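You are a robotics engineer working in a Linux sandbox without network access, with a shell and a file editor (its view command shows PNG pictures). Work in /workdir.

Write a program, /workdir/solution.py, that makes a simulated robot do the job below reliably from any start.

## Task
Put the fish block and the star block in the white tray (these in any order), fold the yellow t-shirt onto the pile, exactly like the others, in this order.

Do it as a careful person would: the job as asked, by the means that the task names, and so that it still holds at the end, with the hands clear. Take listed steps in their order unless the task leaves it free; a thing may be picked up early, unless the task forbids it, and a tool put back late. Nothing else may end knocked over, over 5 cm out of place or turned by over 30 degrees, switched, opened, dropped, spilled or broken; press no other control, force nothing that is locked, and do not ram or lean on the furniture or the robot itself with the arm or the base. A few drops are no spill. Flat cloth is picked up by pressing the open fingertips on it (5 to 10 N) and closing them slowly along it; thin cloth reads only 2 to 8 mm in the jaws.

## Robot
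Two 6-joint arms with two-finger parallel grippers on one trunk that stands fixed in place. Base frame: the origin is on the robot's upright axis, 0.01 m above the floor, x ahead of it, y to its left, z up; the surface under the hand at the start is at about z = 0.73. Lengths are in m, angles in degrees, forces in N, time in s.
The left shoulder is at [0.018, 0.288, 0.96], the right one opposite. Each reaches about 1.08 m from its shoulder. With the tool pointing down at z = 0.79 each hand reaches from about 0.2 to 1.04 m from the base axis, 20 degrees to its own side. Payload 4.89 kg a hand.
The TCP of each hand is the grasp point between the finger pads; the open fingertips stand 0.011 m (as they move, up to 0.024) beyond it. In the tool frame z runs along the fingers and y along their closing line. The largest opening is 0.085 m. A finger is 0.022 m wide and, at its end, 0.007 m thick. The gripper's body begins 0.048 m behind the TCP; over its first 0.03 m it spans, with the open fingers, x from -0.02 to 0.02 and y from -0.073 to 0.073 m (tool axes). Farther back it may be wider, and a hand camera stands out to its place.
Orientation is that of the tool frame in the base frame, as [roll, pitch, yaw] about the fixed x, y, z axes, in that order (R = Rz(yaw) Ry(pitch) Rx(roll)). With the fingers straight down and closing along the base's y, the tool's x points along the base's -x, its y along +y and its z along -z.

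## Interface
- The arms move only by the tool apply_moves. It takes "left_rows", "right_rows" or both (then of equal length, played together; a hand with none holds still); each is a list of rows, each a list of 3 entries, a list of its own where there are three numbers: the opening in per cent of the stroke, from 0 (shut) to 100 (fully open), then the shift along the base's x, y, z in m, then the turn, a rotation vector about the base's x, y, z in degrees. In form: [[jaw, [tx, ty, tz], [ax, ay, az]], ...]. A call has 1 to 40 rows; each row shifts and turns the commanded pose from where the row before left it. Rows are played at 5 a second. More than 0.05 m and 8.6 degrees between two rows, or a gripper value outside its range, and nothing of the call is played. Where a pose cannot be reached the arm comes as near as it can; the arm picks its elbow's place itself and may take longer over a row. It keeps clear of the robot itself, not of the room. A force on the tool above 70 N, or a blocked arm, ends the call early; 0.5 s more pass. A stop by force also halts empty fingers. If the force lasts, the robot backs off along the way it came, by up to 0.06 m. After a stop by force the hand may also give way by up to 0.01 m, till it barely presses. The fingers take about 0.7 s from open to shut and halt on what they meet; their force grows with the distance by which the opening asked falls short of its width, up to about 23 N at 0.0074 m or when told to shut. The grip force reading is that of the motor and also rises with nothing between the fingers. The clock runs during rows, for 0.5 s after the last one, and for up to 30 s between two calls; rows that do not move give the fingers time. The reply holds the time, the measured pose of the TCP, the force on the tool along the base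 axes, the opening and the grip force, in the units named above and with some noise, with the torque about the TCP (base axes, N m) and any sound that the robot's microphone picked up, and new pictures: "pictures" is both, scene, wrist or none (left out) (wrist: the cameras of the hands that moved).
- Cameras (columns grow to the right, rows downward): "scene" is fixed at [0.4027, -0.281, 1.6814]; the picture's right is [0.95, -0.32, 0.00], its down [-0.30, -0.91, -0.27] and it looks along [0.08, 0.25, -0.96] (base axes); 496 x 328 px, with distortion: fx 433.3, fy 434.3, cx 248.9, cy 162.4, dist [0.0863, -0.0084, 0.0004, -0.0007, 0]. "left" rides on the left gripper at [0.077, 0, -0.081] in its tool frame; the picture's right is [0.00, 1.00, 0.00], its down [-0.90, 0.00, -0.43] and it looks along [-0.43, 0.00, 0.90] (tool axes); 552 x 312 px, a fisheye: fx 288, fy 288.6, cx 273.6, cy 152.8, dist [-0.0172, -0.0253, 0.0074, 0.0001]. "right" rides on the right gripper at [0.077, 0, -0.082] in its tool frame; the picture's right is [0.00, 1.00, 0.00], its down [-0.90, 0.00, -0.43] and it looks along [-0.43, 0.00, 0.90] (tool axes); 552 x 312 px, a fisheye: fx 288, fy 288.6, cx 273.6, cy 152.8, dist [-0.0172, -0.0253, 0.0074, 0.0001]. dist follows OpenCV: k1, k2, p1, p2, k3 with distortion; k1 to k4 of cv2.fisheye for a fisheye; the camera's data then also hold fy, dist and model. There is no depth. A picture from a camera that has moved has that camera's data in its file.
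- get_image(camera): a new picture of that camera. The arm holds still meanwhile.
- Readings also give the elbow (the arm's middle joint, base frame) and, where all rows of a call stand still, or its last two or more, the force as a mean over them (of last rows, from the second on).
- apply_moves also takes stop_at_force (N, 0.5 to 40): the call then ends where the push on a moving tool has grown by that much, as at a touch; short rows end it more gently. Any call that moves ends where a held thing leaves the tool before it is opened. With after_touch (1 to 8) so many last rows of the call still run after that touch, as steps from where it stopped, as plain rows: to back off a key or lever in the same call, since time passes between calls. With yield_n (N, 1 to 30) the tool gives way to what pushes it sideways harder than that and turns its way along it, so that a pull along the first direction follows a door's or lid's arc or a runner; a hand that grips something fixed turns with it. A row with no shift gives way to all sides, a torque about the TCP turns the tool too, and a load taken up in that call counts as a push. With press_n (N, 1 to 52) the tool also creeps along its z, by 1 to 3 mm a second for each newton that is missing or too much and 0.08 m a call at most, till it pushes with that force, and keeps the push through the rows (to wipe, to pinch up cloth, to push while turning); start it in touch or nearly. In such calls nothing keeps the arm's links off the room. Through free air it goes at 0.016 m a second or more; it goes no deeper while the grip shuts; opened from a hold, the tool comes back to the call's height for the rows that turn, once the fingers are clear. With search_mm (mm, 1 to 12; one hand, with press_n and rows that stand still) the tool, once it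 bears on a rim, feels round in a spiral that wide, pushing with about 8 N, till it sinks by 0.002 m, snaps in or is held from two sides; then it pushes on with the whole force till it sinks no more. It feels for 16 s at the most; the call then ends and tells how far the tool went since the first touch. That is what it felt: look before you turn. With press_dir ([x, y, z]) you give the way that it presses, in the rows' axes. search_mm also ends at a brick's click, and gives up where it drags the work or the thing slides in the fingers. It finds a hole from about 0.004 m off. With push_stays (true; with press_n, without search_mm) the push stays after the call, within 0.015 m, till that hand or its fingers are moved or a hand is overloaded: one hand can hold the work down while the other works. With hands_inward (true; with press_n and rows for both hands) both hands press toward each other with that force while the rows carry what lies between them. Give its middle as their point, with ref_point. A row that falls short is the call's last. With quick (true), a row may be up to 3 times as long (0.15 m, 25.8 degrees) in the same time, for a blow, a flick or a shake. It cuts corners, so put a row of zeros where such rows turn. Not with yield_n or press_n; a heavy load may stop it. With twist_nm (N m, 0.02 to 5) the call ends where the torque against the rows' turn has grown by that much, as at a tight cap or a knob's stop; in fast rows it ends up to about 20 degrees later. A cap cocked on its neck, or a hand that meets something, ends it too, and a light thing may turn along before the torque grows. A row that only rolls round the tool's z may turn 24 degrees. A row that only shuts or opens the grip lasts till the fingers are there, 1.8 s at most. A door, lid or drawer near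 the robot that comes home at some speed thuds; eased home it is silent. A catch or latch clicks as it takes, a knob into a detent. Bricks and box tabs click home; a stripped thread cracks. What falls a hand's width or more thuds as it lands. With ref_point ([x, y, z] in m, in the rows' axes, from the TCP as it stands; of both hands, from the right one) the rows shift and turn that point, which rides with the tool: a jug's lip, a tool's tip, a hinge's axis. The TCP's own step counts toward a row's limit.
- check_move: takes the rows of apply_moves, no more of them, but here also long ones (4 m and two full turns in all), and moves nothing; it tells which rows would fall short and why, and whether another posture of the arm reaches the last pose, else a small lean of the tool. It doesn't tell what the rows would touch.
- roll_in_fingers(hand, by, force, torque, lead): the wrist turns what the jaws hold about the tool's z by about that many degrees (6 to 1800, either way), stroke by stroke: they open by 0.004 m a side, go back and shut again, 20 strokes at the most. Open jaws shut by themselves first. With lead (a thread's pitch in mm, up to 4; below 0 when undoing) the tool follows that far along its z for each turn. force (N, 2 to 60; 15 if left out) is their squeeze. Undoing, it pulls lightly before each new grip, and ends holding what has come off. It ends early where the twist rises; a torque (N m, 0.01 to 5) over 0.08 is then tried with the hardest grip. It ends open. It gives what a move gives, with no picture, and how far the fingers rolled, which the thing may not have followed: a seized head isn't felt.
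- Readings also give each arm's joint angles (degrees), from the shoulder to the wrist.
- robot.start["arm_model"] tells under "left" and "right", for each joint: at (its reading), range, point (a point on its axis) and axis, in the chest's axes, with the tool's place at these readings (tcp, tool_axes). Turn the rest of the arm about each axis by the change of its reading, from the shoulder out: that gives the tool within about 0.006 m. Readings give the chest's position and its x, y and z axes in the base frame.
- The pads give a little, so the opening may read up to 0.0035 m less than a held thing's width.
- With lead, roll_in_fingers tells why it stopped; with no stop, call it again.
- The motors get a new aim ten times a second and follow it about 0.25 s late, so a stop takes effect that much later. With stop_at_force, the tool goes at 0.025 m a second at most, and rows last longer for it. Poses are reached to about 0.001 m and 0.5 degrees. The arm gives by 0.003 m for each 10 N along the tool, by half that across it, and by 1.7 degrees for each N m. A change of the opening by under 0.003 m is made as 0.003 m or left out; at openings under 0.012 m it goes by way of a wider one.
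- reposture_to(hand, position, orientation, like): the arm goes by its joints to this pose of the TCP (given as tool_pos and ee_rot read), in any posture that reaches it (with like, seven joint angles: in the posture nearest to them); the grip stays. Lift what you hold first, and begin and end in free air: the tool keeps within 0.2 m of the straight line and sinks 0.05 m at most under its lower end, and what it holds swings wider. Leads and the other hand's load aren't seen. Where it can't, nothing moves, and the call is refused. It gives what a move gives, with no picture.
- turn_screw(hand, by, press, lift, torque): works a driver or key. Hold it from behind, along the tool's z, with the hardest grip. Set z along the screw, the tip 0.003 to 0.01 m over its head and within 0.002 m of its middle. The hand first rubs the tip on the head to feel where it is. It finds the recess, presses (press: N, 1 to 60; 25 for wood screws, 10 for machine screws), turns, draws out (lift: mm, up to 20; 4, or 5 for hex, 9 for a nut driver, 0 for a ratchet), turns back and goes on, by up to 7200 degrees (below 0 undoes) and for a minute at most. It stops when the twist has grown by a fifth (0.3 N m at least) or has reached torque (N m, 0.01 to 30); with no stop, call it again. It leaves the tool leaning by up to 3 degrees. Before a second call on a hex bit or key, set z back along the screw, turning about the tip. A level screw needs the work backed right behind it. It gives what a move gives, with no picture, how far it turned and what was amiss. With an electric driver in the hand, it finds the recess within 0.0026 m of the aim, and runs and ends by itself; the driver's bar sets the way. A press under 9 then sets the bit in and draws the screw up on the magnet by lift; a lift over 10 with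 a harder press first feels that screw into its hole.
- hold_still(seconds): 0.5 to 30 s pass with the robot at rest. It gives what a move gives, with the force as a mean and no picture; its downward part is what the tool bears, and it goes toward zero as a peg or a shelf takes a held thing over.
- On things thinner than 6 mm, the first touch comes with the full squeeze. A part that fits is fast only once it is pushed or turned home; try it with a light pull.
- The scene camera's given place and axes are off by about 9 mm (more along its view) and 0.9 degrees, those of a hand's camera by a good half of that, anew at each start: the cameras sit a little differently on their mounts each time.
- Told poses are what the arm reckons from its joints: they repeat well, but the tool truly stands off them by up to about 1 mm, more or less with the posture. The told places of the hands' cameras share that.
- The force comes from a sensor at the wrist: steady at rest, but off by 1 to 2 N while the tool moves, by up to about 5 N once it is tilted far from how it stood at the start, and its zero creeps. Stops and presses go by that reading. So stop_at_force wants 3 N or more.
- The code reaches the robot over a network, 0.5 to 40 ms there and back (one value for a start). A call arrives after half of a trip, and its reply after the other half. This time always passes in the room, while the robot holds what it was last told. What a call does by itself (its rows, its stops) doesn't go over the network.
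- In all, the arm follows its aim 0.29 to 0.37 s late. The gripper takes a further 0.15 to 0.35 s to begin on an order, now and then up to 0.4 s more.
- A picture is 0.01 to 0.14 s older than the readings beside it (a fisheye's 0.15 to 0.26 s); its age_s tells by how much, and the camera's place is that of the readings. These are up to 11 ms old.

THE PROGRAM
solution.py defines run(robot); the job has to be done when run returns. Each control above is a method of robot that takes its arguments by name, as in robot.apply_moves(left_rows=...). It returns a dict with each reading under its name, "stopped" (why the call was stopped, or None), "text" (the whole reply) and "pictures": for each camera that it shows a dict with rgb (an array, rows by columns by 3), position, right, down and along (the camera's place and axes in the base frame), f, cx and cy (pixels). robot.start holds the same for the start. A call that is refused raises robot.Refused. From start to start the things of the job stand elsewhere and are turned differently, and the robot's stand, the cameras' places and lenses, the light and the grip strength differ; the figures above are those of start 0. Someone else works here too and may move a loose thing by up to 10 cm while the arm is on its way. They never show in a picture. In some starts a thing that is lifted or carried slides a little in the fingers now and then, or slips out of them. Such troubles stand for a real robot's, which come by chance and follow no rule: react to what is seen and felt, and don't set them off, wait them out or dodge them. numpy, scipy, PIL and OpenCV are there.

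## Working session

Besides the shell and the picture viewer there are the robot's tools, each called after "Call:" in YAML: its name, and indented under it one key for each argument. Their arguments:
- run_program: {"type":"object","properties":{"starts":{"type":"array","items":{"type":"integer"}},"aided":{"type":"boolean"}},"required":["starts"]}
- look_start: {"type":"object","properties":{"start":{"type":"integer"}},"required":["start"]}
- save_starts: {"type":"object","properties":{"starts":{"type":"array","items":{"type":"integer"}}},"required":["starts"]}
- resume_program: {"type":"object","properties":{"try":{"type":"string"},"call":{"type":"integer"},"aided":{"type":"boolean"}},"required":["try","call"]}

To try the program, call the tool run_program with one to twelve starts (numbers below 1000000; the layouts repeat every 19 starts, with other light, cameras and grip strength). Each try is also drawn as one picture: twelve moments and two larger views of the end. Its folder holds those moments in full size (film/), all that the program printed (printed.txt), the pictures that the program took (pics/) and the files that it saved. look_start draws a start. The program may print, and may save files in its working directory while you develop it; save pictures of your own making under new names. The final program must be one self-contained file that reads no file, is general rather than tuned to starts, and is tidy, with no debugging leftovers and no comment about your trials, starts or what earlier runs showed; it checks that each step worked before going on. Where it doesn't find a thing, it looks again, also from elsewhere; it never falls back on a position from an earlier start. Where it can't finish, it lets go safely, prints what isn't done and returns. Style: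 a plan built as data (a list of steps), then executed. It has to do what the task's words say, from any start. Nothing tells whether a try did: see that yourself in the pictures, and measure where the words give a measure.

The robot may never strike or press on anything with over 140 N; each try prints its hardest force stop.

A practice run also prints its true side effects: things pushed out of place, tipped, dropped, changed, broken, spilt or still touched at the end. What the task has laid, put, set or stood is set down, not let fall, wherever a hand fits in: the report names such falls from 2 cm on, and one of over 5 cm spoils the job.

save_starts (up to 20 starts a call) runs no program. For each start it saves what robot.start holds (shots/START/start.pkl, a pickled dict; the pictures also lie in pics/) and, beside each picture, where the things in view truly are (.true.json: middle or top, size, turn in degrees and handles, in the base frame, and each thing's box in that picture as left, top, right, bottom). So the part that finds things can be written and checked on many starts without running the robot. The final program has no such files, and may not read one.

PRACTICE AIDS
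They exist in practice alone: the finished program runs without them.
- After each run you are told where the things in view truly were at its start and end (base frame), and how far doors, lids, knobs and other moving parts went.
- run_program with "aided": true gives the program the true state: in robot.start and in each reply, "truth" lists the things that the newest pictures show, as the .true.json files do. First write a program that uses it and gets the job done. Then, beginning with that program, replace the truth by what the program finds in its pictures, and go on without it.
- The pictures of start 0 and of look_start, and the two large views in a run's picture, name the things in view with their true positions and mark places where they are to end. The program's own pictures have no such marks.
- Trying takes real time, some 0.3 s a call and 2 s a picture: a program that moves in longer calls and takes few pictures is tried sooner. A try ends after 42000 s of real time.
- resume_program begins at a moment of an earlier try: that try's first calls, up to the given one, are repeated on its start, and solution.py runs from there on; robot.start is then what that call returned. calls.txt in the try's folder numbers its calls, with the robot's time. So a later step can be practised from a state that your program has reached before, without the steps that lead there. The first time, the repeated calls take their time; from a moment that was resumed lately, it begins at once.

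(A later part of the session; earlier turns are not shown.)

View /workdir/view/m0.png

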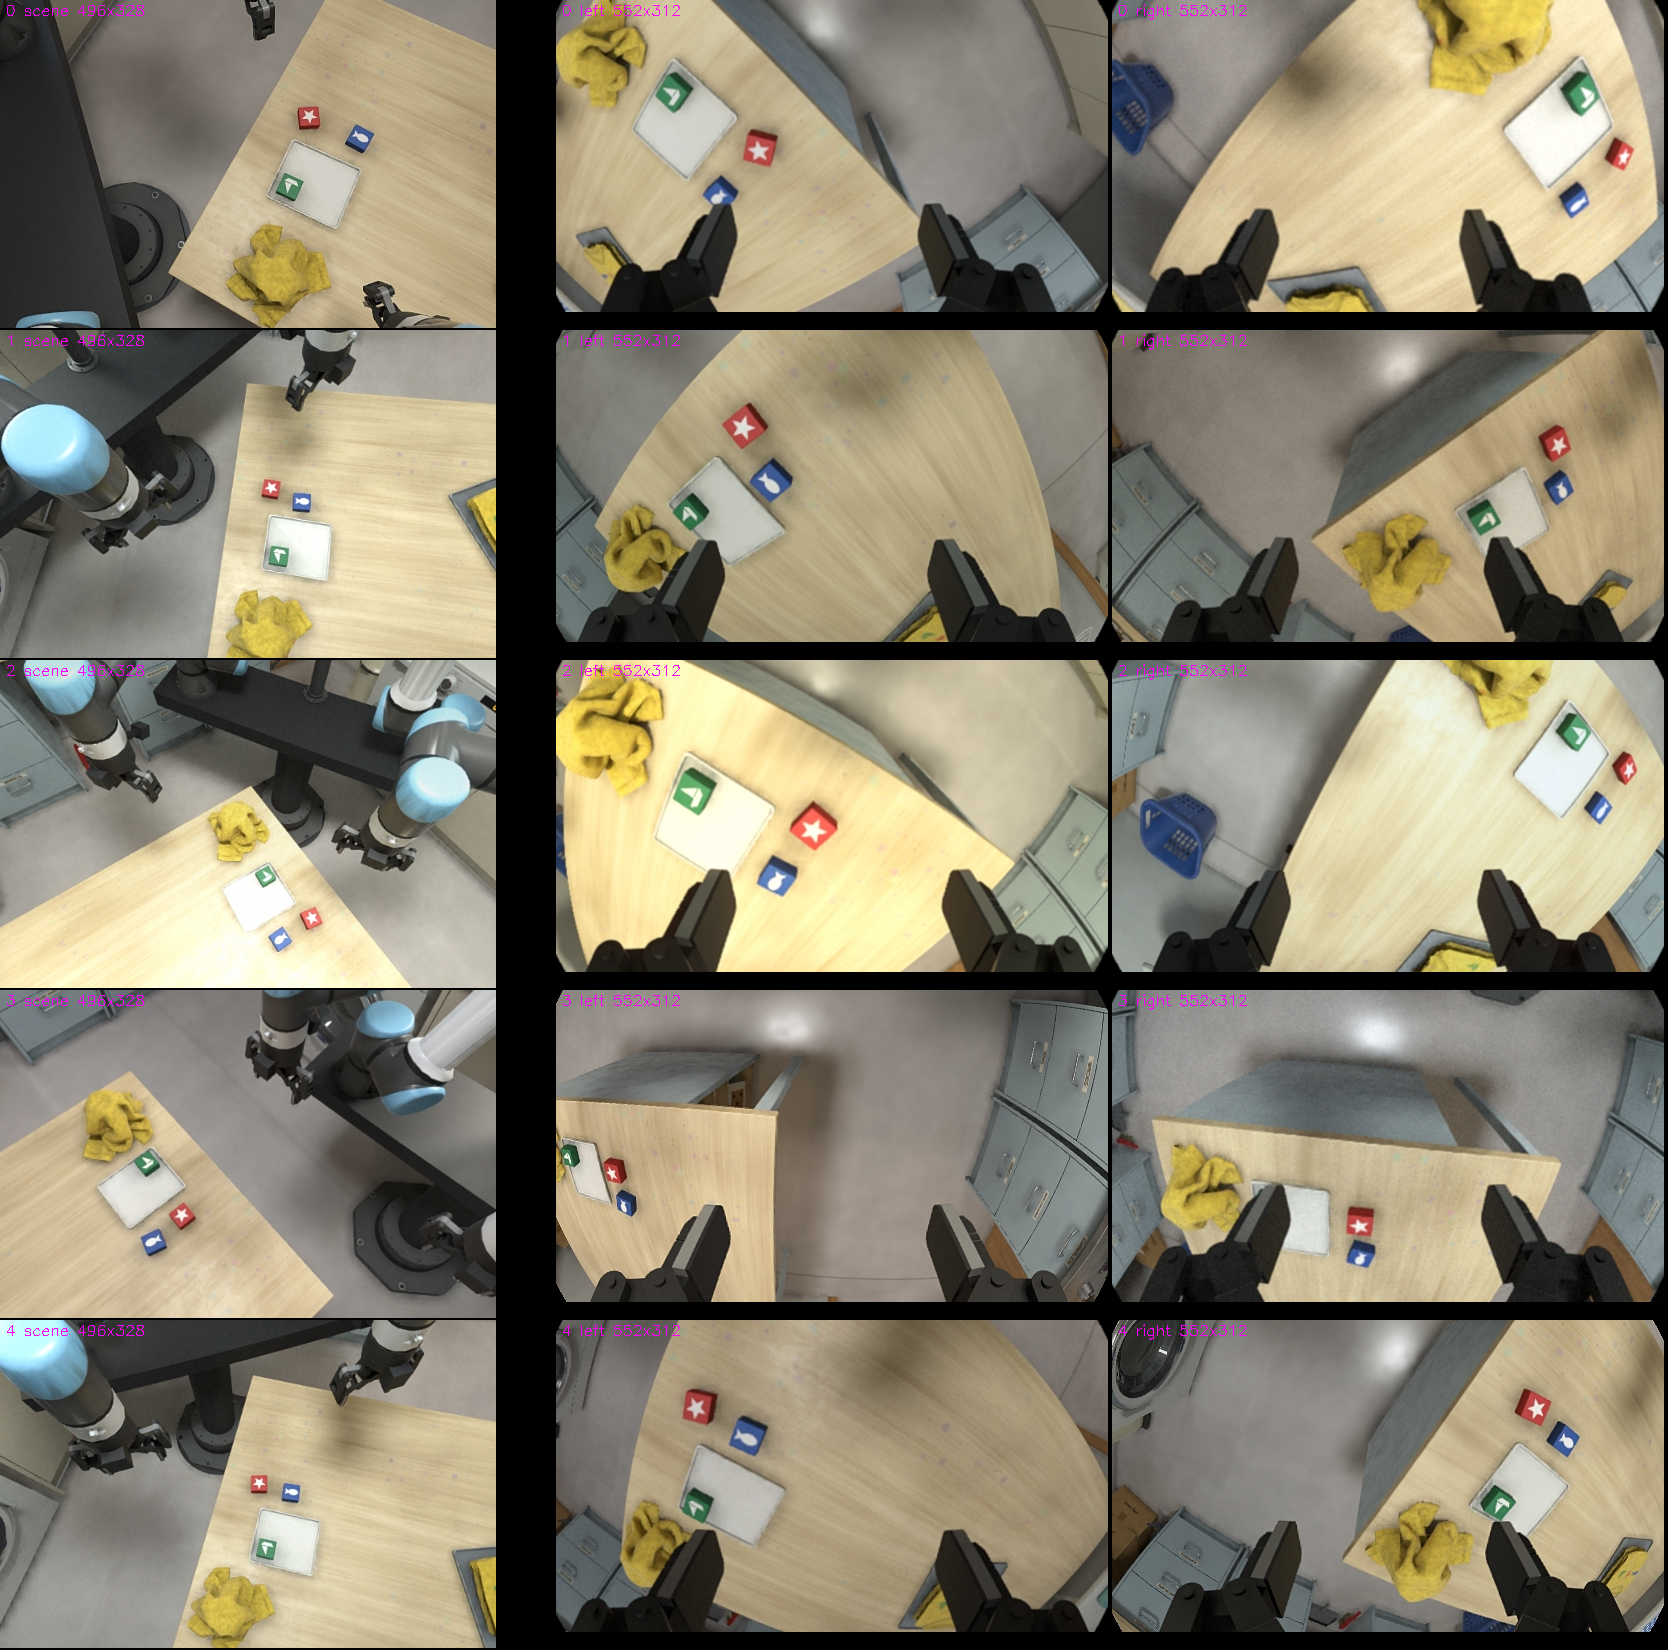

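View /workdir/view/m1.png

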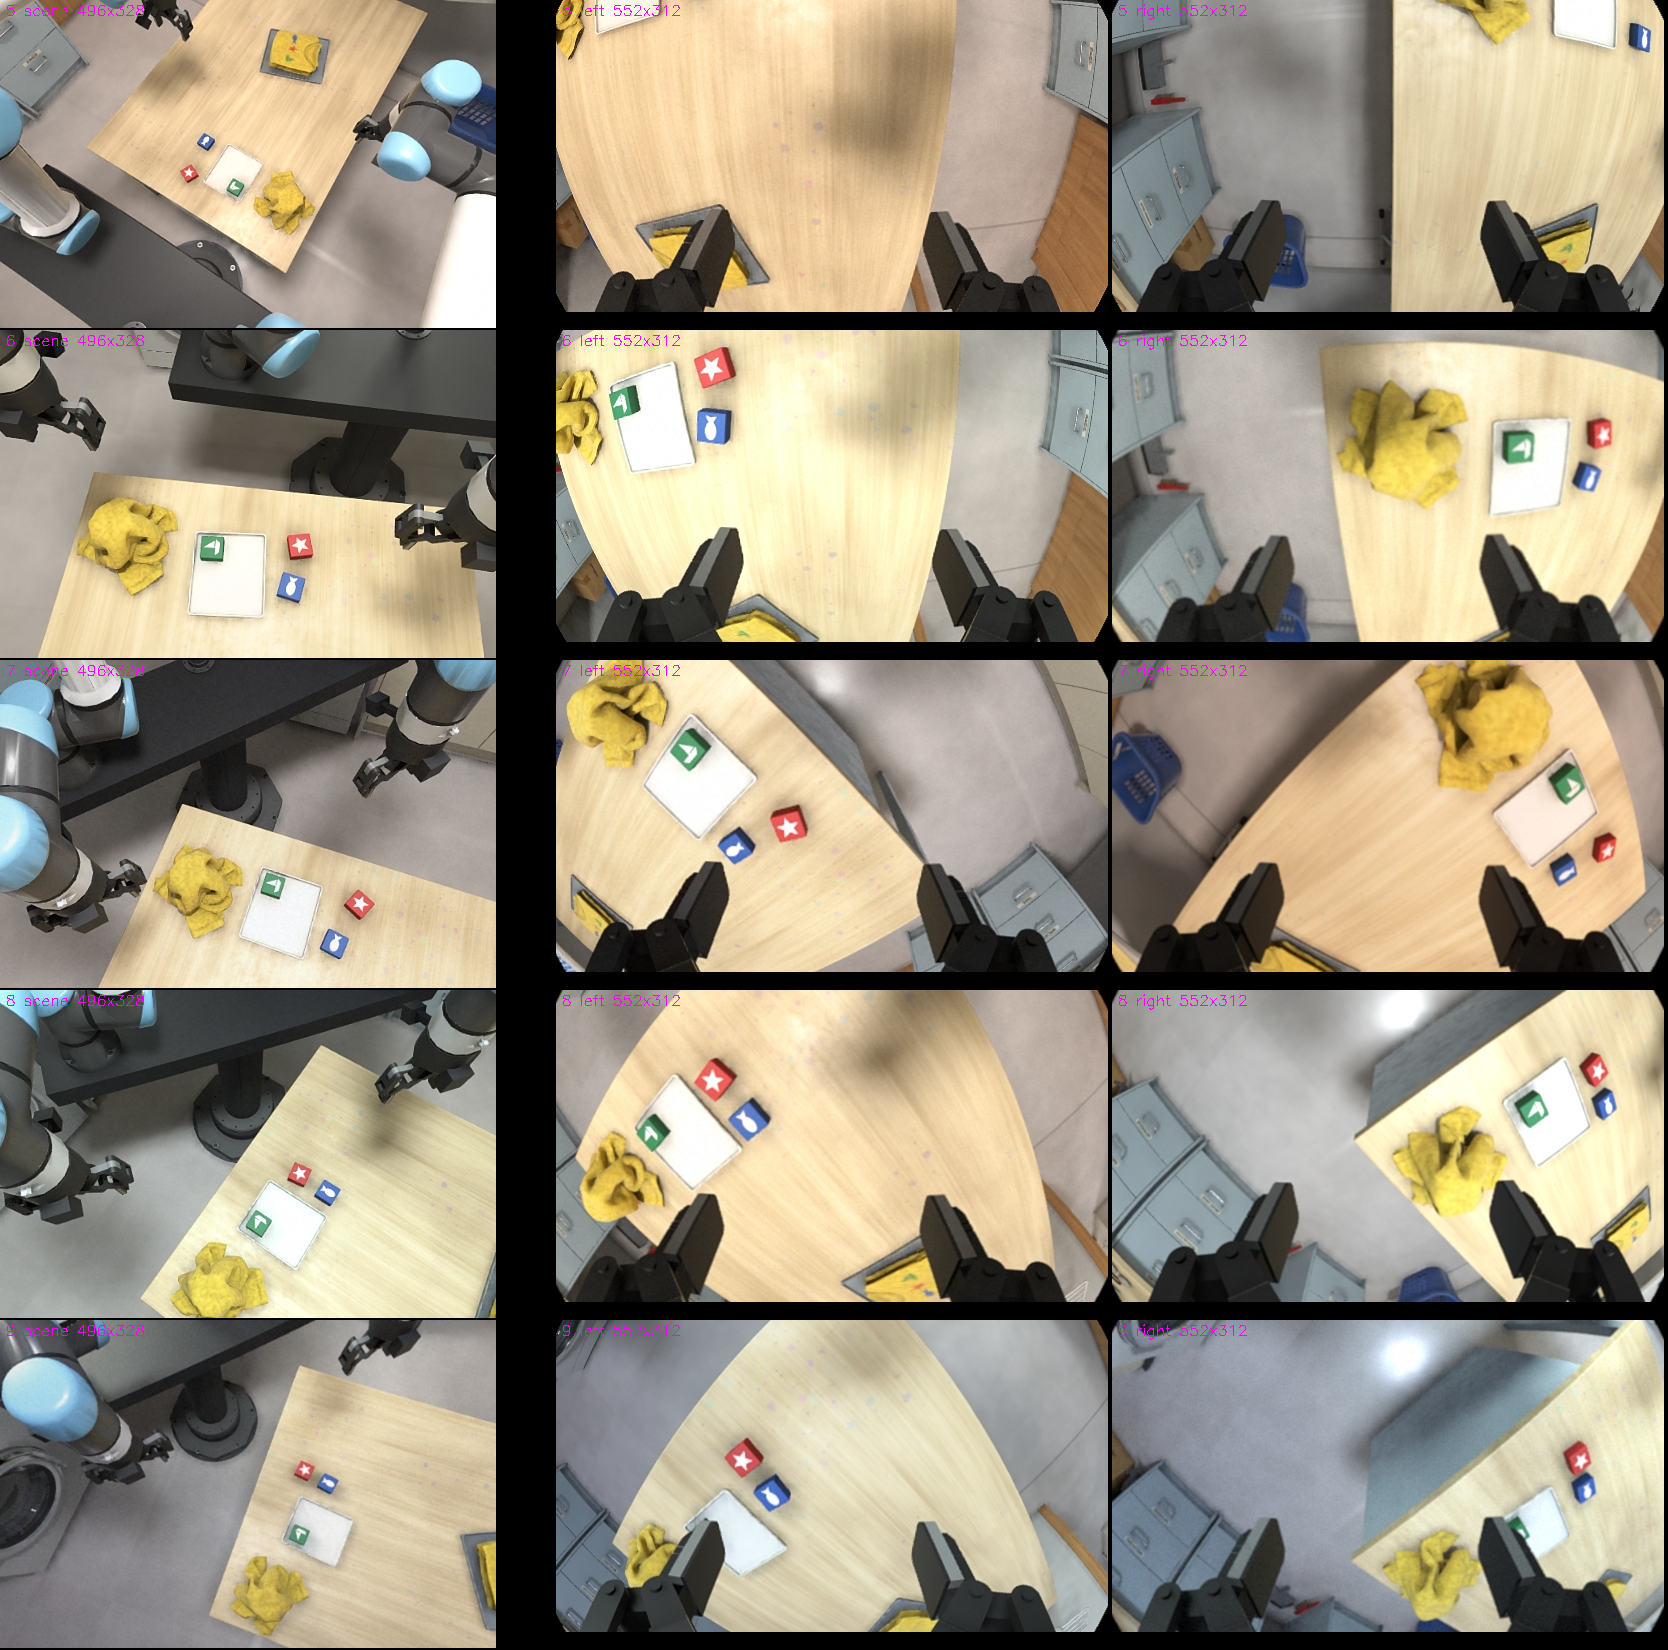

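View /workdir/view/m2.png

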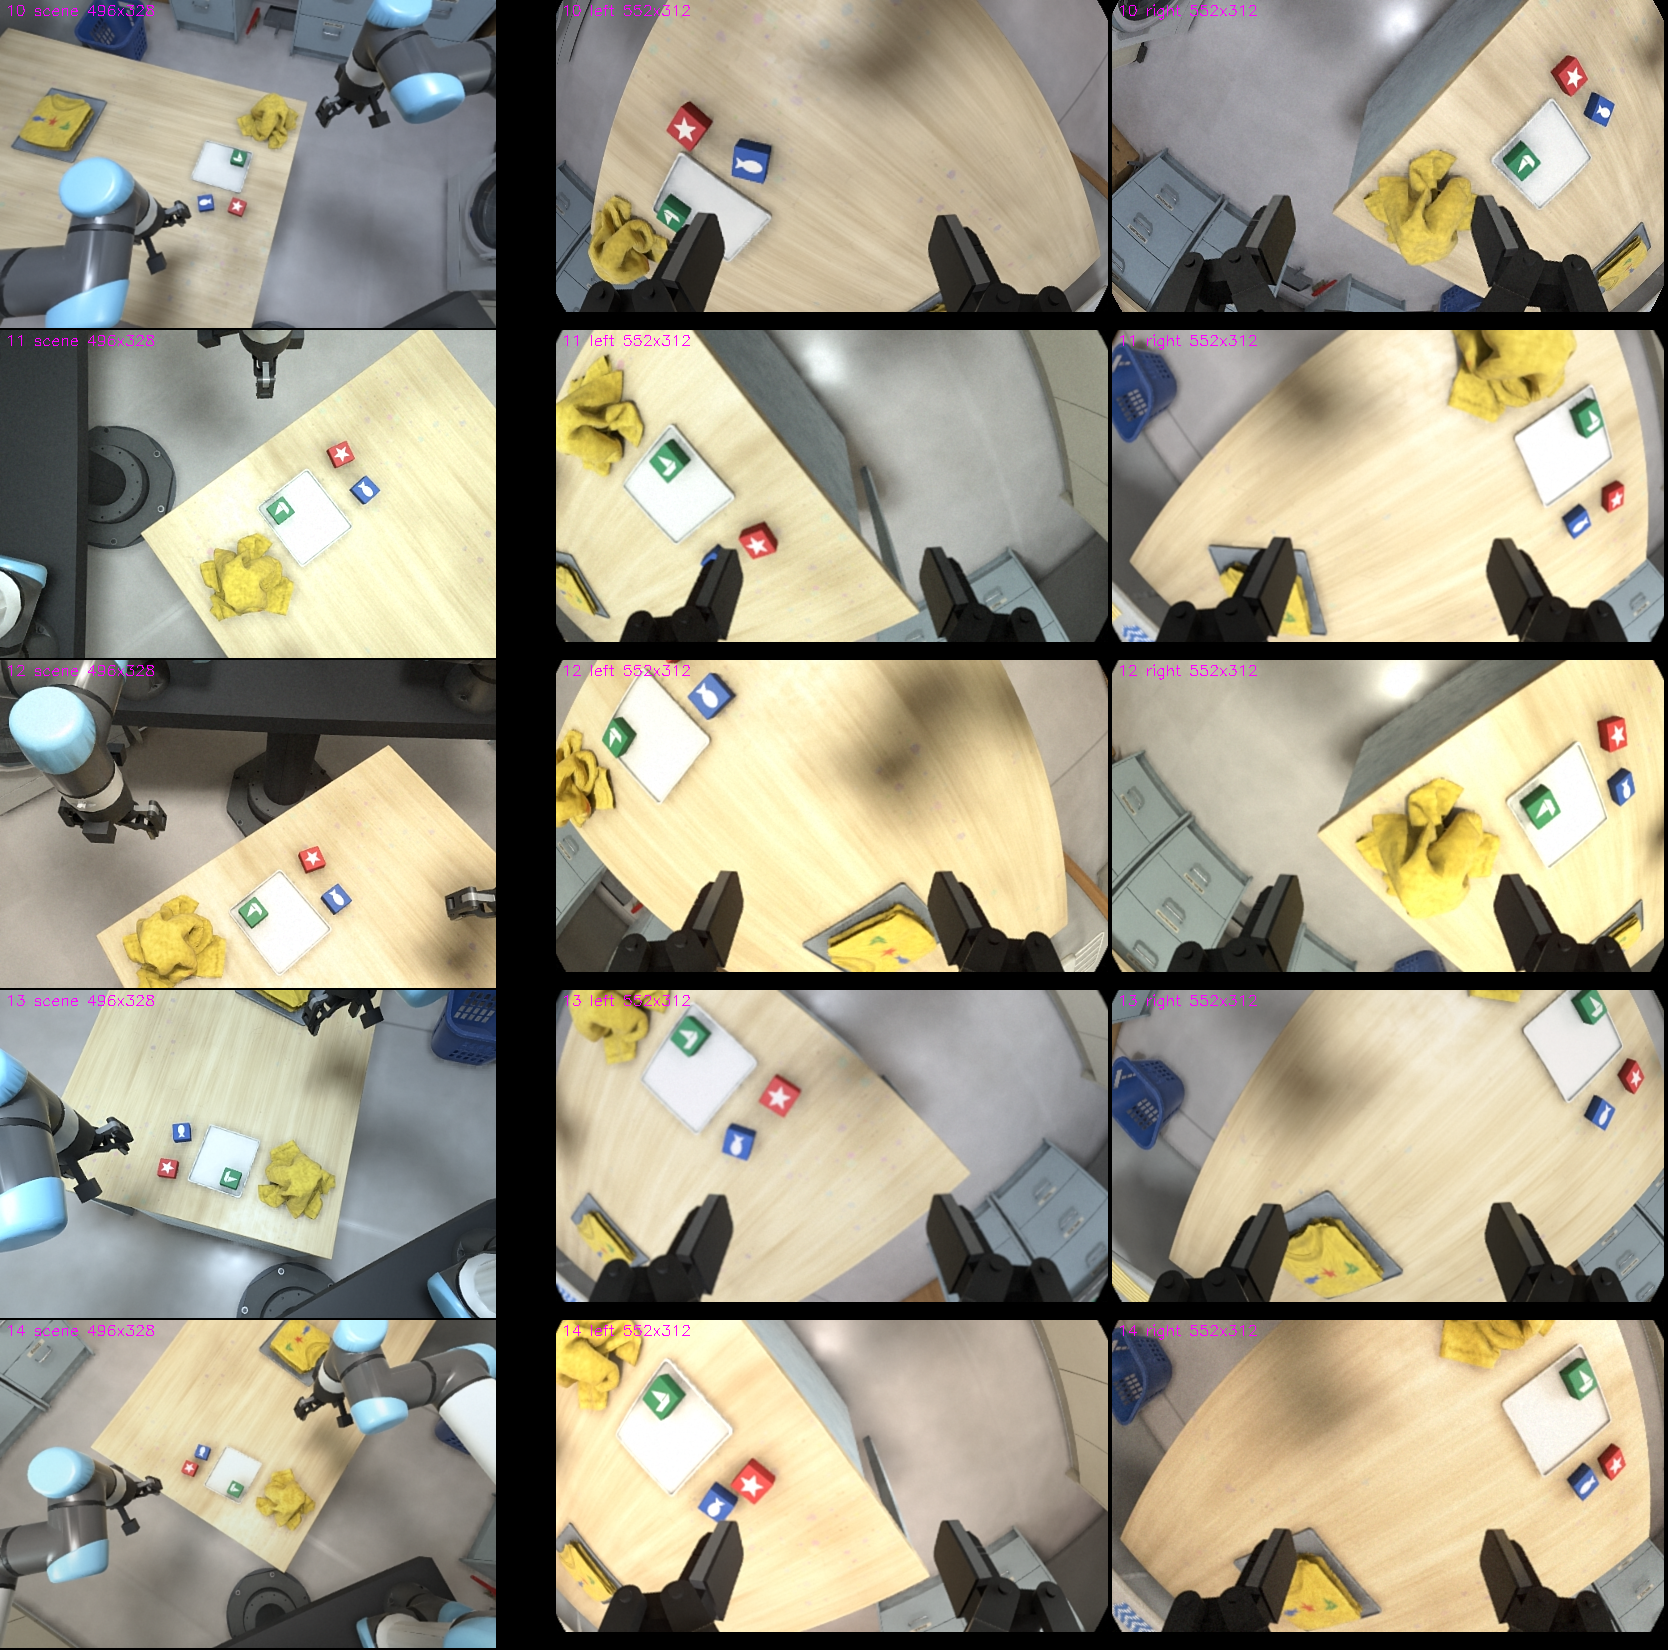

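View /workdir/view/m3.png

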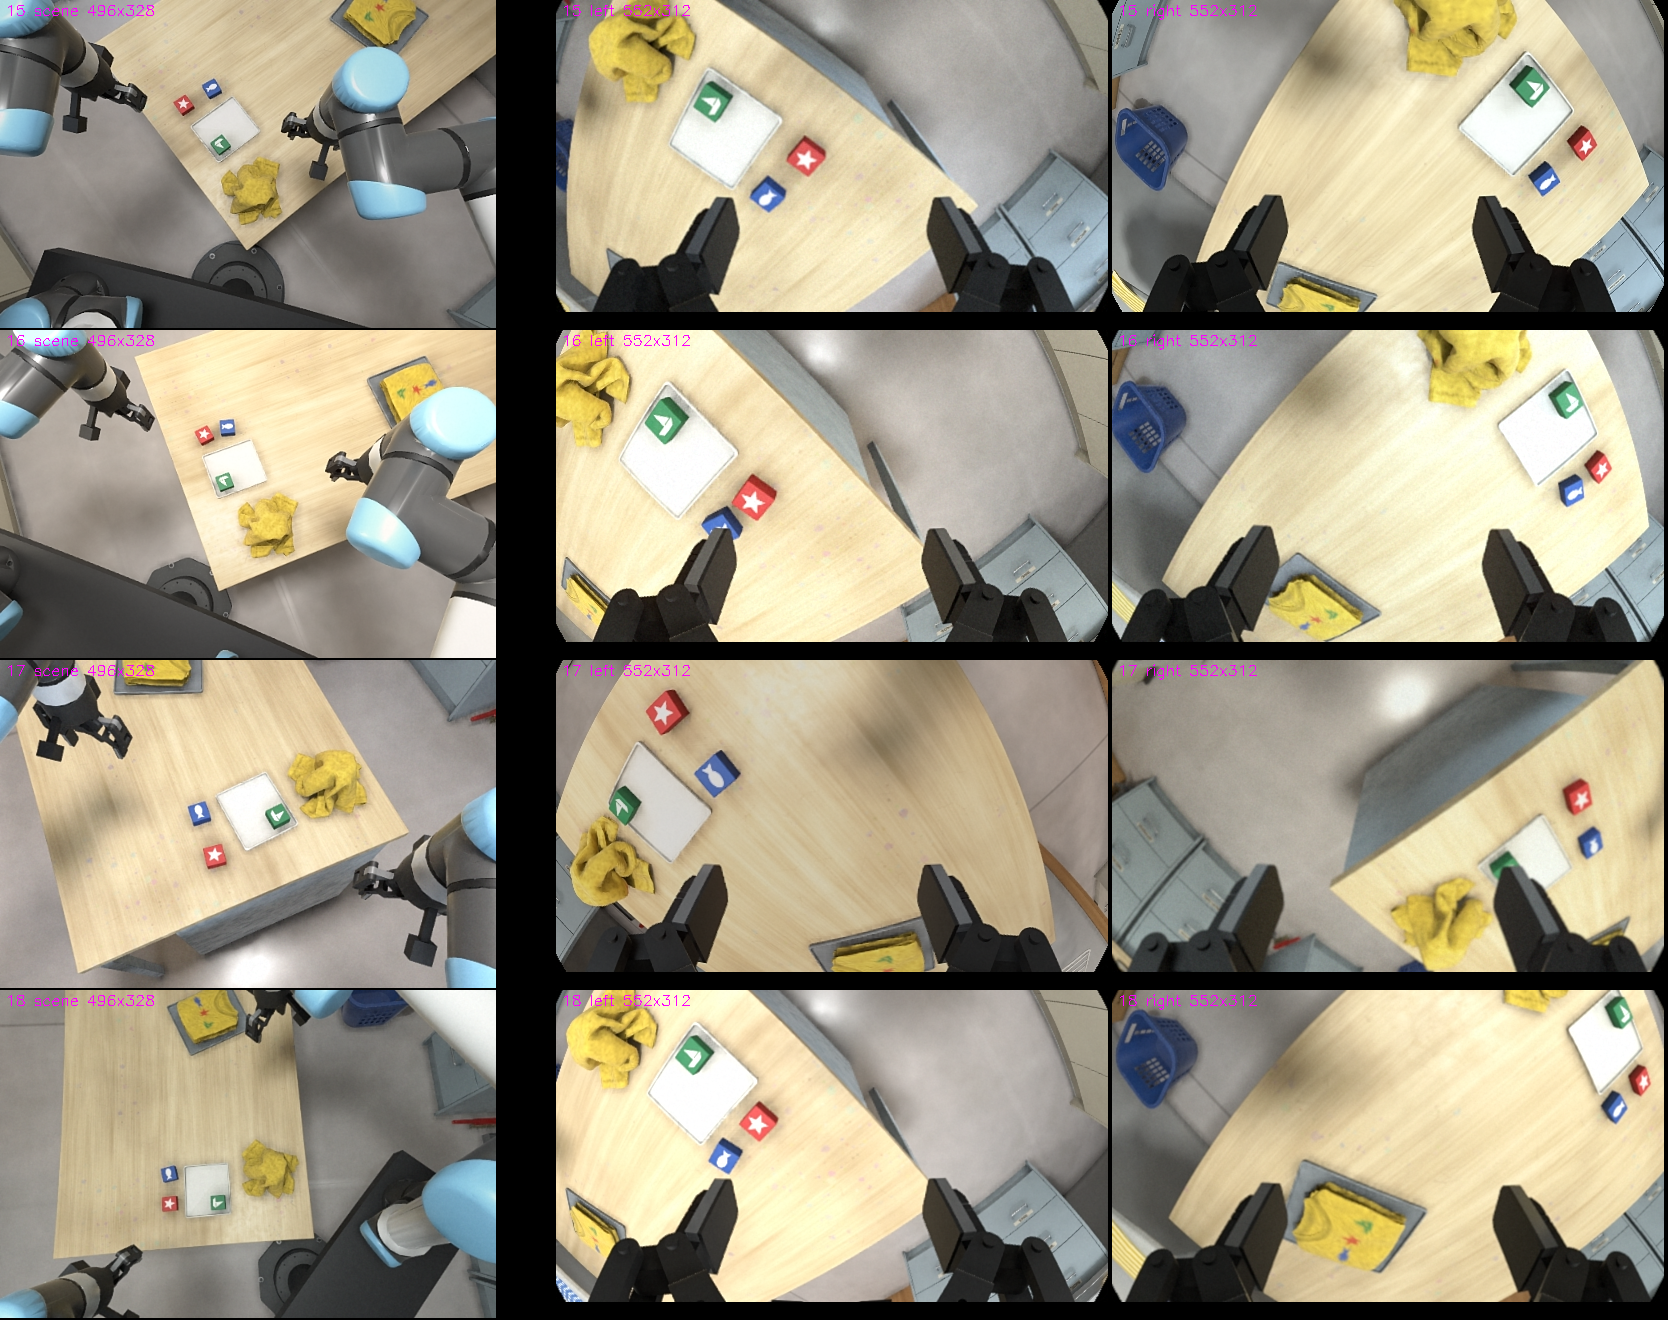

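```bash
cd /workdir; cat > tr.py <<'E'
import json,glob
for i in range(19):
    th={}
    for f in glob.glob(f'shots/{i}/pics/*.true.json'):
        for t in json.load(open(f))['things']: th[t['name']]=t
    s=f'{i}: '
    for n,t in sorted(th.items()):
        if n in('white tray',): s+=f"tray {t['top']} {t['yaw']} {t['size']}|"
        elif n=='yellow t-shirt': s+=f"shirt {t['centre']} open {t['lies_open']}|"
        elif n in ('fish block','star block'): s+=f"{n[:4]} {t['centre'][:2]} {t['size'][0]}|"
        elif n in ('boat block','print block tray'): pass
        else:
            t.pop('box',0); s+='\n    '+str(t)+'\n'
    print(s)
E
python3 tr.py
```

```text
0: fish [0.74, -0.067] 0.046|star [0.65, 0.019] 0.046|tray [0.607, -0.126, 0.734] 135.0 [0.16, 0.14]|shirt [0.457, -0.282, 0.764] open 0.23|
1: fish [0.659, 0.144] 0.046|star [0.573, 0.113] 0.046|tray [0.731, 0.049, 0.745] -144.0 [0.16, 0.14]|shirt [0.815, -0.163, 0.774] open 0.23|
2: fish [0.757, 0.219] 0.046|star [0.67, 0.276] 0.046|tray [0.675, 0.117, 0.737] 146.0 [0.16, 0.14]|shirt [0.511, -0.034, 0.766] open 0.23|
3: fish [0.746, -0.515] 0.046|star [0.658, -0.512] 0.046|tray [0.672, -0.647, 0.747] 173.0 [0.16, 0.14]|shirt [0.601, -0.832, 0.777] open 0.23|
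4: fish [0.638, 0.094] 0.046|star [0.586, 0.017] 0.046|tray [0.757, 0.036, 0.735] -120.0 [0.16, 0.14]|shirt [0.875, -0.159, 0.765] open 0.23|
5: fish [0.512, 0.181] 0.046|star [0.383, 0.163] 0.046|tray [0.47, 0.035, 0.736] -179.0 [0.16, 0.14]|shirt [0.469, -0.171, 0.765] open 0.23|
6: fish [0.58, -0.216] 0.046|star [0.495, -0.207] 0.046|tray [0.569, -0.343, 0.746] -174.0 [0.16, 0.14]|shirt [0.528, -0.561, 0.776] open 0.23|
7: fish [0.732, -0.076] 0.046|star [0.688, 0.019] 0.046|tray [0.617, -0.139, 0.746] 133.0 [0.16, 0.14]|shirt [0.474, -0.278, 0.776] open 0.23|
8: fish [0.613, 0.036] 0.046|star [0.548, -0.012] 0.046|tray [0.646, -0.094, 0.735] -142.0 [0.16, 0.14]|shirt [0.74, -0.287, 0.765] open 0.23|
9: fish [0.667, 0.152] 0.046|star [0.601, 0.109] 0.046|tray [0.775, 0.058, 0.735] -142.0 [0.16, 0.14]|shirt [0.863, -0.157, 0.765] open 0.23|
10: fish [0.653, -0.021] 0.046|star [0.602, -0.105] 0.046|tray [0.753, -0.115, 0.737] -130.0 [0.16, 0.14]|shirt [0.841, -0.331, 0.767] open 0.23|
11: fish [0.788, -0.106] 0.046|star [0.737, -0.024] 0.046|tray [0.652, -0.163, 0.744] 126.0 [0.16, 0.14]|shirt [0.512, -0.298, 0.774] open 0.23|
12: fish [0.6, 0.067] 0.046|star [0.514, 0.017] 0.046|tray [0.649, -0.052, 0.751] -138.0 [0.16, 0.14]|shirt [0.711, -0.271, 0.781] open 0.23|
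13: fish [0.683, 0.067] 0.046|star [0.607, 0.141] 0.046|tray [0.563, -0.002, 0.74] 134.0 [0.16, 0.14]|shirt [0.42, -0.143, 0.77] open 0.23|
14: fish [0.768, -0.018] 0.046|star [0.729, 0.045] 0.046|tray [0.653, -0.089, 0.736] 130.0 [0.16, 0.14]|shirt [0.492, -0.224, 0.766] open 0.23|
15: fish [0.735, 0.254] 0.046|star [0.66, 0.325] 0.046|tray [0.621, 0.18, 0.741] 142.0 [0.16, 0.14]|shirt [0.449, 0.047, 0.771] open 0.23|
16: fish [0.701, -0.001] 0.046|star [0.649, 0.058] 0.046|tray [0.586, -0.071, 0.753] 132.0 [0.16, 0.14]|shirt [0.452, -0.237, 0.782] open 0.23|
17: fish [0.677, 0.146] 0.046|star [0.582, 0.076] 0.046|tray [0.73, 0.015, 0.743] -136.0 [0.16, 0.14]|shirt [0.85, -0.146, 0.772] open 0.23|
18: fish [0.699, -0.028] 0.046|star [0.634, 0.042] 0.046|tray [0.571, -0.066, 0.753] 133.0 [0.16, 0.14]|shirt [0.448, -0.243, 0.783] open 0.23|
```

```bash
cd /workdir; cat > tr2.py <<'E'
import json,glob,numpy as np
np.set_printoptions(precision=3,suppress=True,linewidth=200)
for i in range(19):
    th={}
    for f in glob.glob(f'shots/{i}/pics/*.true.json'):
        for t in json.load(open(f))['things']: th[t['name']]=t
    t=th['yellow t-shirt']
    c=np.array(t['centre']); P=np.array(t['own_corners']+[t['neck']])-c
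    a=np.arctan2(P[4,1],P[4,0]); R=np.array([[np.cos(a),np.sin(a),0],[-np.sin(a),np.cos(a),0],[0,0,1]])
    print(i,round(np.degrees(a)),round(np.degrees(a)-th['white tray']['yaw'])%360,(P@R.T)[:,:2].ravel(),round(t['top_z']-c[2],3))
E
python3 tr2.py; python3 -c "
import cv2,pickle
import numpy as np
o=[]
for i,c,b in ((18,'right',(160,160,330,300)),(13,'right',(140,180,310,312)),(10,'scene',(0,70,120,170)),(6,'right',(210,40,380,190)),(12,'right',(230,110,400,270)),(7,'right',(290,0,460,140))):
    im=pickle.load(open(f'shots/{i}/start.pkl','rb'))['pictures'][c]['rgb'][b[1]:b[3],b[0]:b[2],::-1]
    o.append(cv2.resize(im,(560,480),interpolation=cv2.INTER_CUBIC))
cv2.imwrite('view/z.png',np.vstack([np.hstack(o[:3]),np.hstack(o[3:])]))
import mujoco; print(mujoco.__version__)
"; lscpu | head -30
```

```text
0 -115 110 [-0.101  0.009 -0.018 -0.03   0.035 -0.094  0.007  0.101  0.104 -0.   ] 0.082
1 -30 114 [-0.102  0.01  -0.018 -0.03   0.035 -0.093  0.007  0.101  0.103 -0.   ] 0.083
2 -88 126 [-0.102  0.009 -0.018 -0.03   0.035 -0.093  0.007  0.101  0.103  0.   ] 0.083
3 -79 108 [-0.101  0.009 -0.018 -0.031  0.035 -0.094  0.007  0.101  0.103  0.   ] 0.082
4 -14 106 [-0.101  0.01  -0.018 -0.03   0.035 -0.093  0.008  0.102  0.103 -0.   ] 0.082
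5 -67 112 [-0.101  0.01  -0.018 -0.03   0.035 -0.093  0.007  0.102  0.103 -0.   ] 0.083
6 -66 108 [-0.102  0.008 -0.018 -0.03   0.036 -0.094  0.007  0.101  0.103  0.   ] 0.082
7 -115 112 [-0.101  0.008 -0.018 -0.031  0.035 -0.094  0.007  0.101  0.103 -0.   ] 0.082
8 -25 117 [-0.102  0.009 -0.019 -0.031  0.034 -0.093  0.006  0.101  0.102  0.   ] 0.082
9 -23 119 [-0.102  0.008 -0.018 -0.031  0.035 -0.094  0.007  0.101  0.103 -0.   ] 0.082
10 -24 106 [-0.102  0.009 -0.018 -0.03   0.035 -0.093  0.006  0.101  0.103 -0.   ] 0.082
11 -125 109 [-0.102  0.01  -0.019 -0.03   0.034 -0.094  0.007  0.101  0.103  0.   ] 0.082
12 -21 117 [-0.101  0.01  -0.018 -0.031  0.034 -0.093  0.007  0.101  0.103 -0.   ] 0.082
13 -109 117 [-0.102  0.009 -0.018 -0.031  0.035 -0.094  0.007  0.101  0.104 -0.   ] 0.083
14 -117 113 [-0.101  0.009 -0.018 -0.031  0.035 -0.093  0.007  0.101  0.103  0.   ] 0.082
15 -113 105 [-0.101  0.009 -0.017 -0.03   0.036 -0.093  0.007  0.101  0.103  0.   ] 0.082
16 -113 115 [-0.101  0.009 -0.017 -0.03   0.035 -0.094  0.007  0.101  0.103 -0.   ] 0.083
17 -30 106 [-0.101  0.01  -0.017 -0.031  0.035 -0.093  0.007  0.101  0.104 -0.   ] 0.083
18 -113 114 [-0.102  0.008 -0.018 -0.032  0.035 -0.094  0.007  0.1    0.103 -0.   ] 0.082
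3.10.0bash: lscpu: command not found
```

View /workdir/view/z.png

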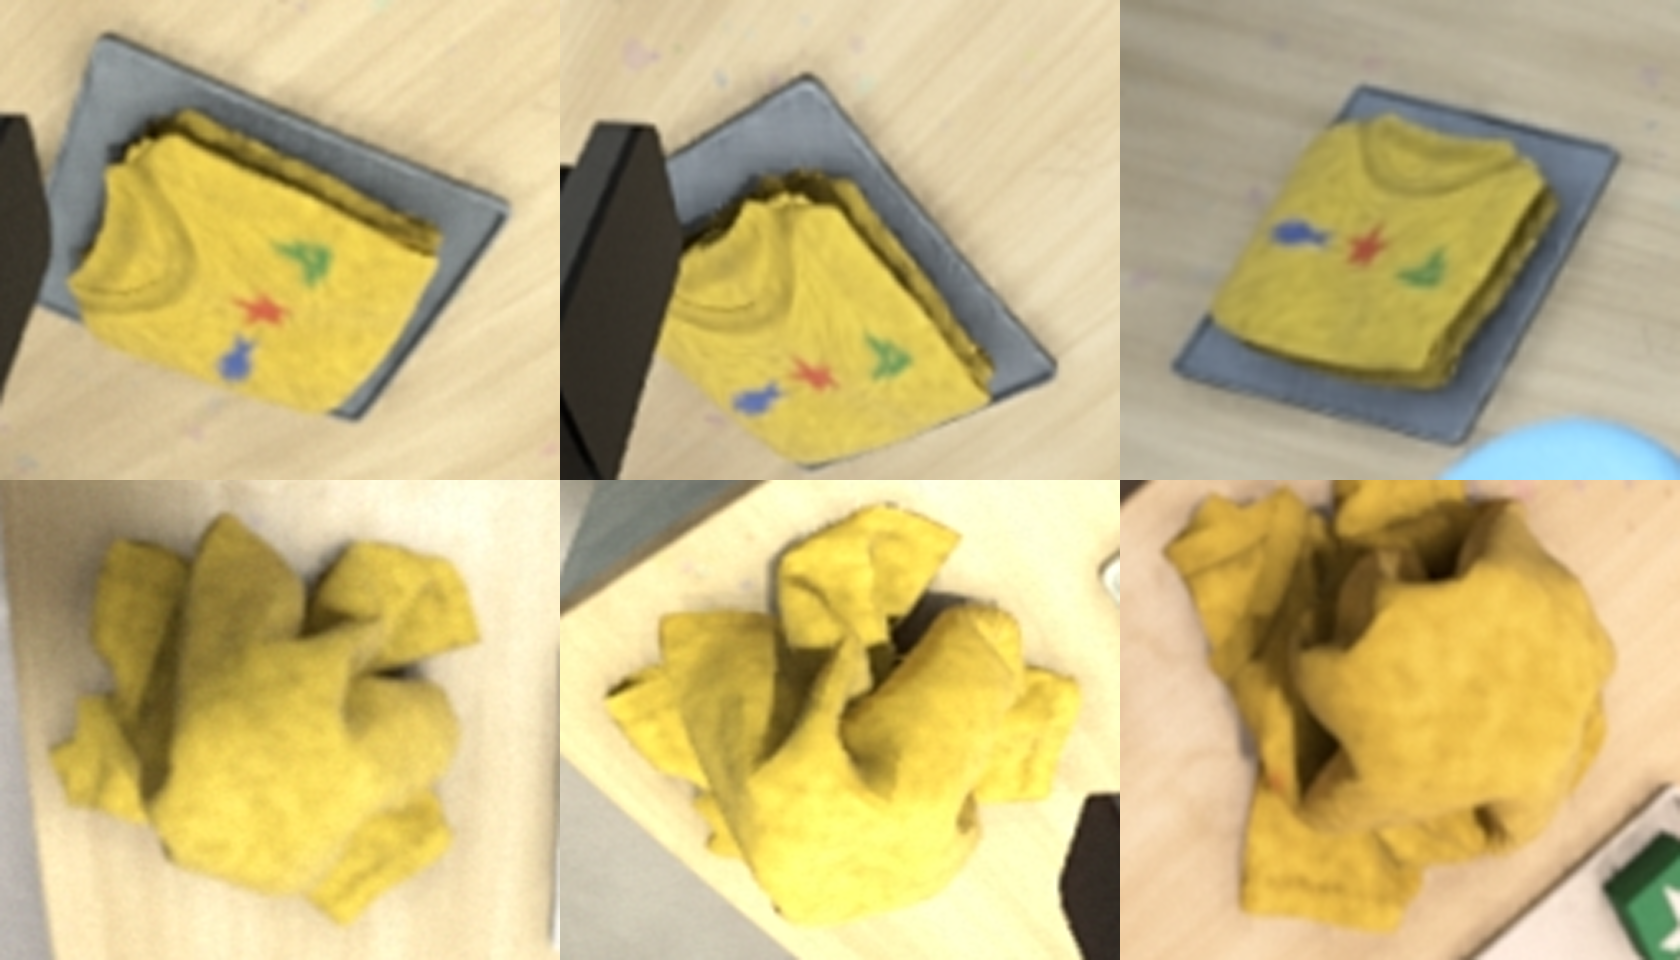

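Call:
look_start:
  start: 5

```text
t: 0.0
left_tool_pos: [0.6721, 0.3619, 1.0373]
left_ee_rot: [180.0, 0.0, -179.9]
left_contact_force: [0.0, 0.0, 0.0]
left_moment: [0.0, 0.0, 0.0]
left_width: 0.0853
left_finger_force: 0.0
left_joint angles: [-7.2, 16.2, 0.0, 87.0, 103.1, 90.0, -7.1]
left_elbow: [0.1777, 0.428, 1.3678]
right_tool_pos: [0.6402, -0.2942, 1.0552]
right_ee_rot: [180.0, 0.0, 180.0]
right_contact_force: [0.0, 0.0, 0.0]
right_moment: [0.0, 0.0, 0.0]
right_width: 0.0853
right_finger_force: 0.1
right_joint angles: [-0.8, 12.8, 0.0, 88.6, 101.4, 90.0, -0.8]
right_elbow: [0.154, -0.4139, 1.374]
chest position: [0.0001, -0.0, 0.9602]
chest axes: [[1.0, -0.0002, 0.0], [0.0002, 1.0, 0.0], [0.0, 0.0, 1.0]]
pictures: runs/003_start5/pics/000_scene.png, runs/003_start5/pics/000_right.png, runs/003_start5/pics/000_left.png
```

View /workdir/view/z.png

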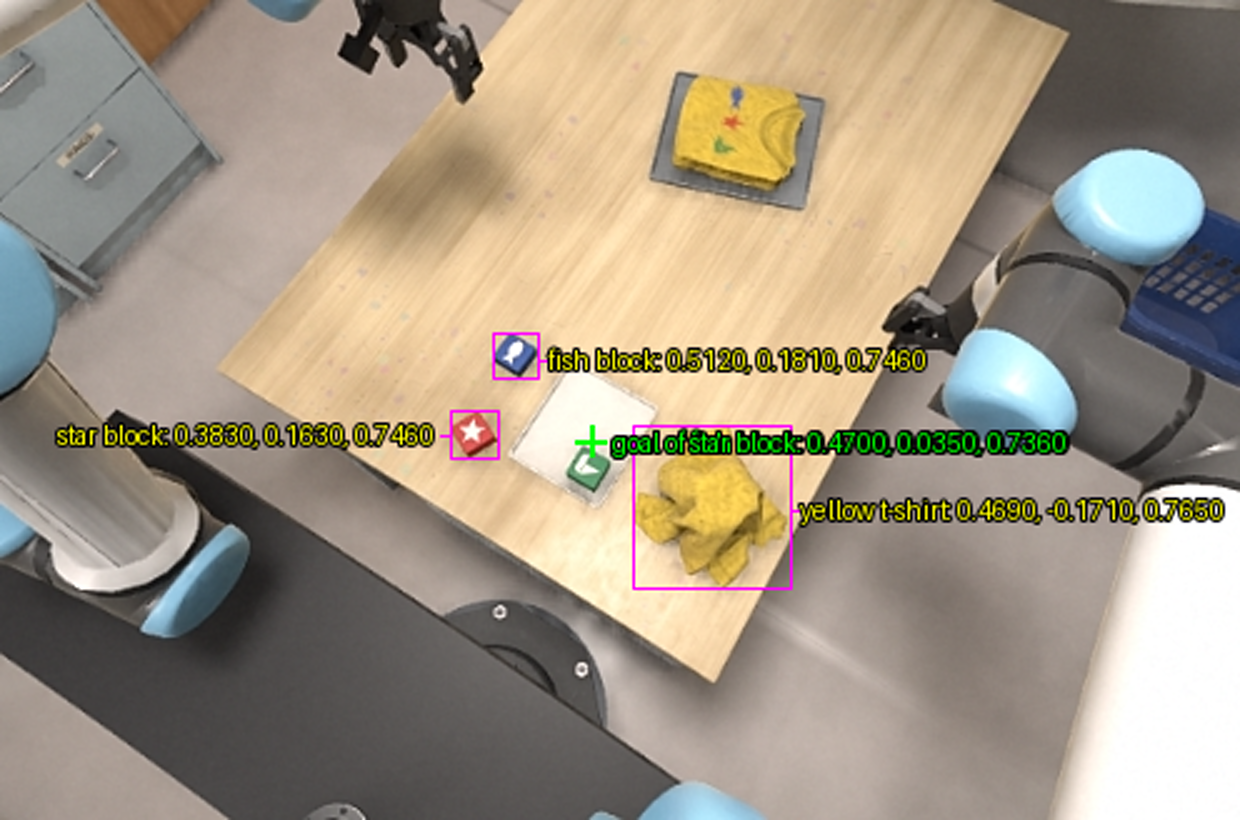

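```bash
cd /workdir
cat > cam.py <<'E'
import numpy as np, cv2, pickle, json, glob
def project(pic,P):
    d=np.asarray(P,float)-np.asarray(pic['position'])
    x,y,z=d@np.asarray(pic['right']),d@np.asarray(pic['down']),d@np.asarray(pic['along'])
    k=pic['dist']
    if pic['model']=='fisheye':
        r=np.hypot(x,y)+1e-9; th=np.arctan2(r,z); t2=th*th
        s=th*(1+t2*(k[0]+t2*(k[1]+t2*(k[2]+t2*k[3]))))/r
        u,v=x*s,y*s; ok=th<1.15
    else:
        ok=z>0.05; z=np.where(ok,z,1); a,b=x/z,y/z; r2=a*a+b*b; ok=ok&(r2<1.5)
        g=1+r2*(k[0]+r2*(k[1]+r2*k[4]))
        u=a*g+2*k[2]*a*b+k[3]*(r2+2*a*a); v=b*g+k[2]*(r2+2*b*b)+2*k[3]*a*b
    u=u*pic['f']+pic['cx']; v=v*pic['fy']+pic['cy']
    h,w=pic['rgb'].shape[:2]
    return u,v,ok&(u>=0)&(v>=0)&(u<=w-1)&(v<=h-1)
def ortho(pic,z,x0,x1,y0,y1,res):
    xs=np.arange(x1,x0,-res); ys=np.arange(y1,y0,-res)
    X,Y=np.meshgrid(xs,ys,indexing='ij')
    u,v,ok=project(pic,np.stack([X,Y,np.full_like(X,z)],-1))
    im=cv2.remap(pic['rgb'],u.astype('f4'),v.astype('f4'),cv2.INTER_CUBIC)
    im[~ok]=0
    return im,ok
def start(i): return pickle.load(open(f'/workdir/shots/{i}/start.pkl','rb'))
def truth(i):
    th={}
    for f in glob.glob(f'/workdir/shots/{i}/pics/*.true.json'):
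        for t in json.load(open(f))['things']: th[t['name']]=t
    return th
def loadpic(p):
    d=json.load(open(p[:-4]+'.json')); d['rgb']=cv2.imread(p)[...,::-1].copy()
    for k in('position','right','down','along','dist'): d[k]=np.array(d[k])
    return d
E
cat > maps.py <<'E'
from cam import *
out=[];res=0.005
for i in range(19):
    s=start(i);t=truth(i);z=t['fish block']['foot_top_z'][0]
    acc=None
    for c in('scene','left','right'):
        im,ok=ortho(s['pictures'][c],z,0,1.6,-1.1,0.9,res)
        acc=im if acc is None else np.where((acc.astype(int).sum(-1)<200)[...,None]&ok[...,None],im,acc)
    acc=np.ascontiguousarray(acc)
    for y in(.42,-.42):
        for r,col in((.92,(255,0,0)),(1.06,(0,0,255))):
            cv2.circle(acc,(int((0.9-y)/res),int((1.6-.06)/res)),int(r/res),col,1)
    cv2.putText(acc,str(i),(5,20),0,.7,(255,0,255),2)
    out.append(acc)
out.append(0*acc)
cv2.imwrite('view/z.png',np.vstack([np.hstack(out[k*4:k*4+4]) for k in range(5)])[...,::-1])
E
python3 maps.py
```

```text
(no output)
```

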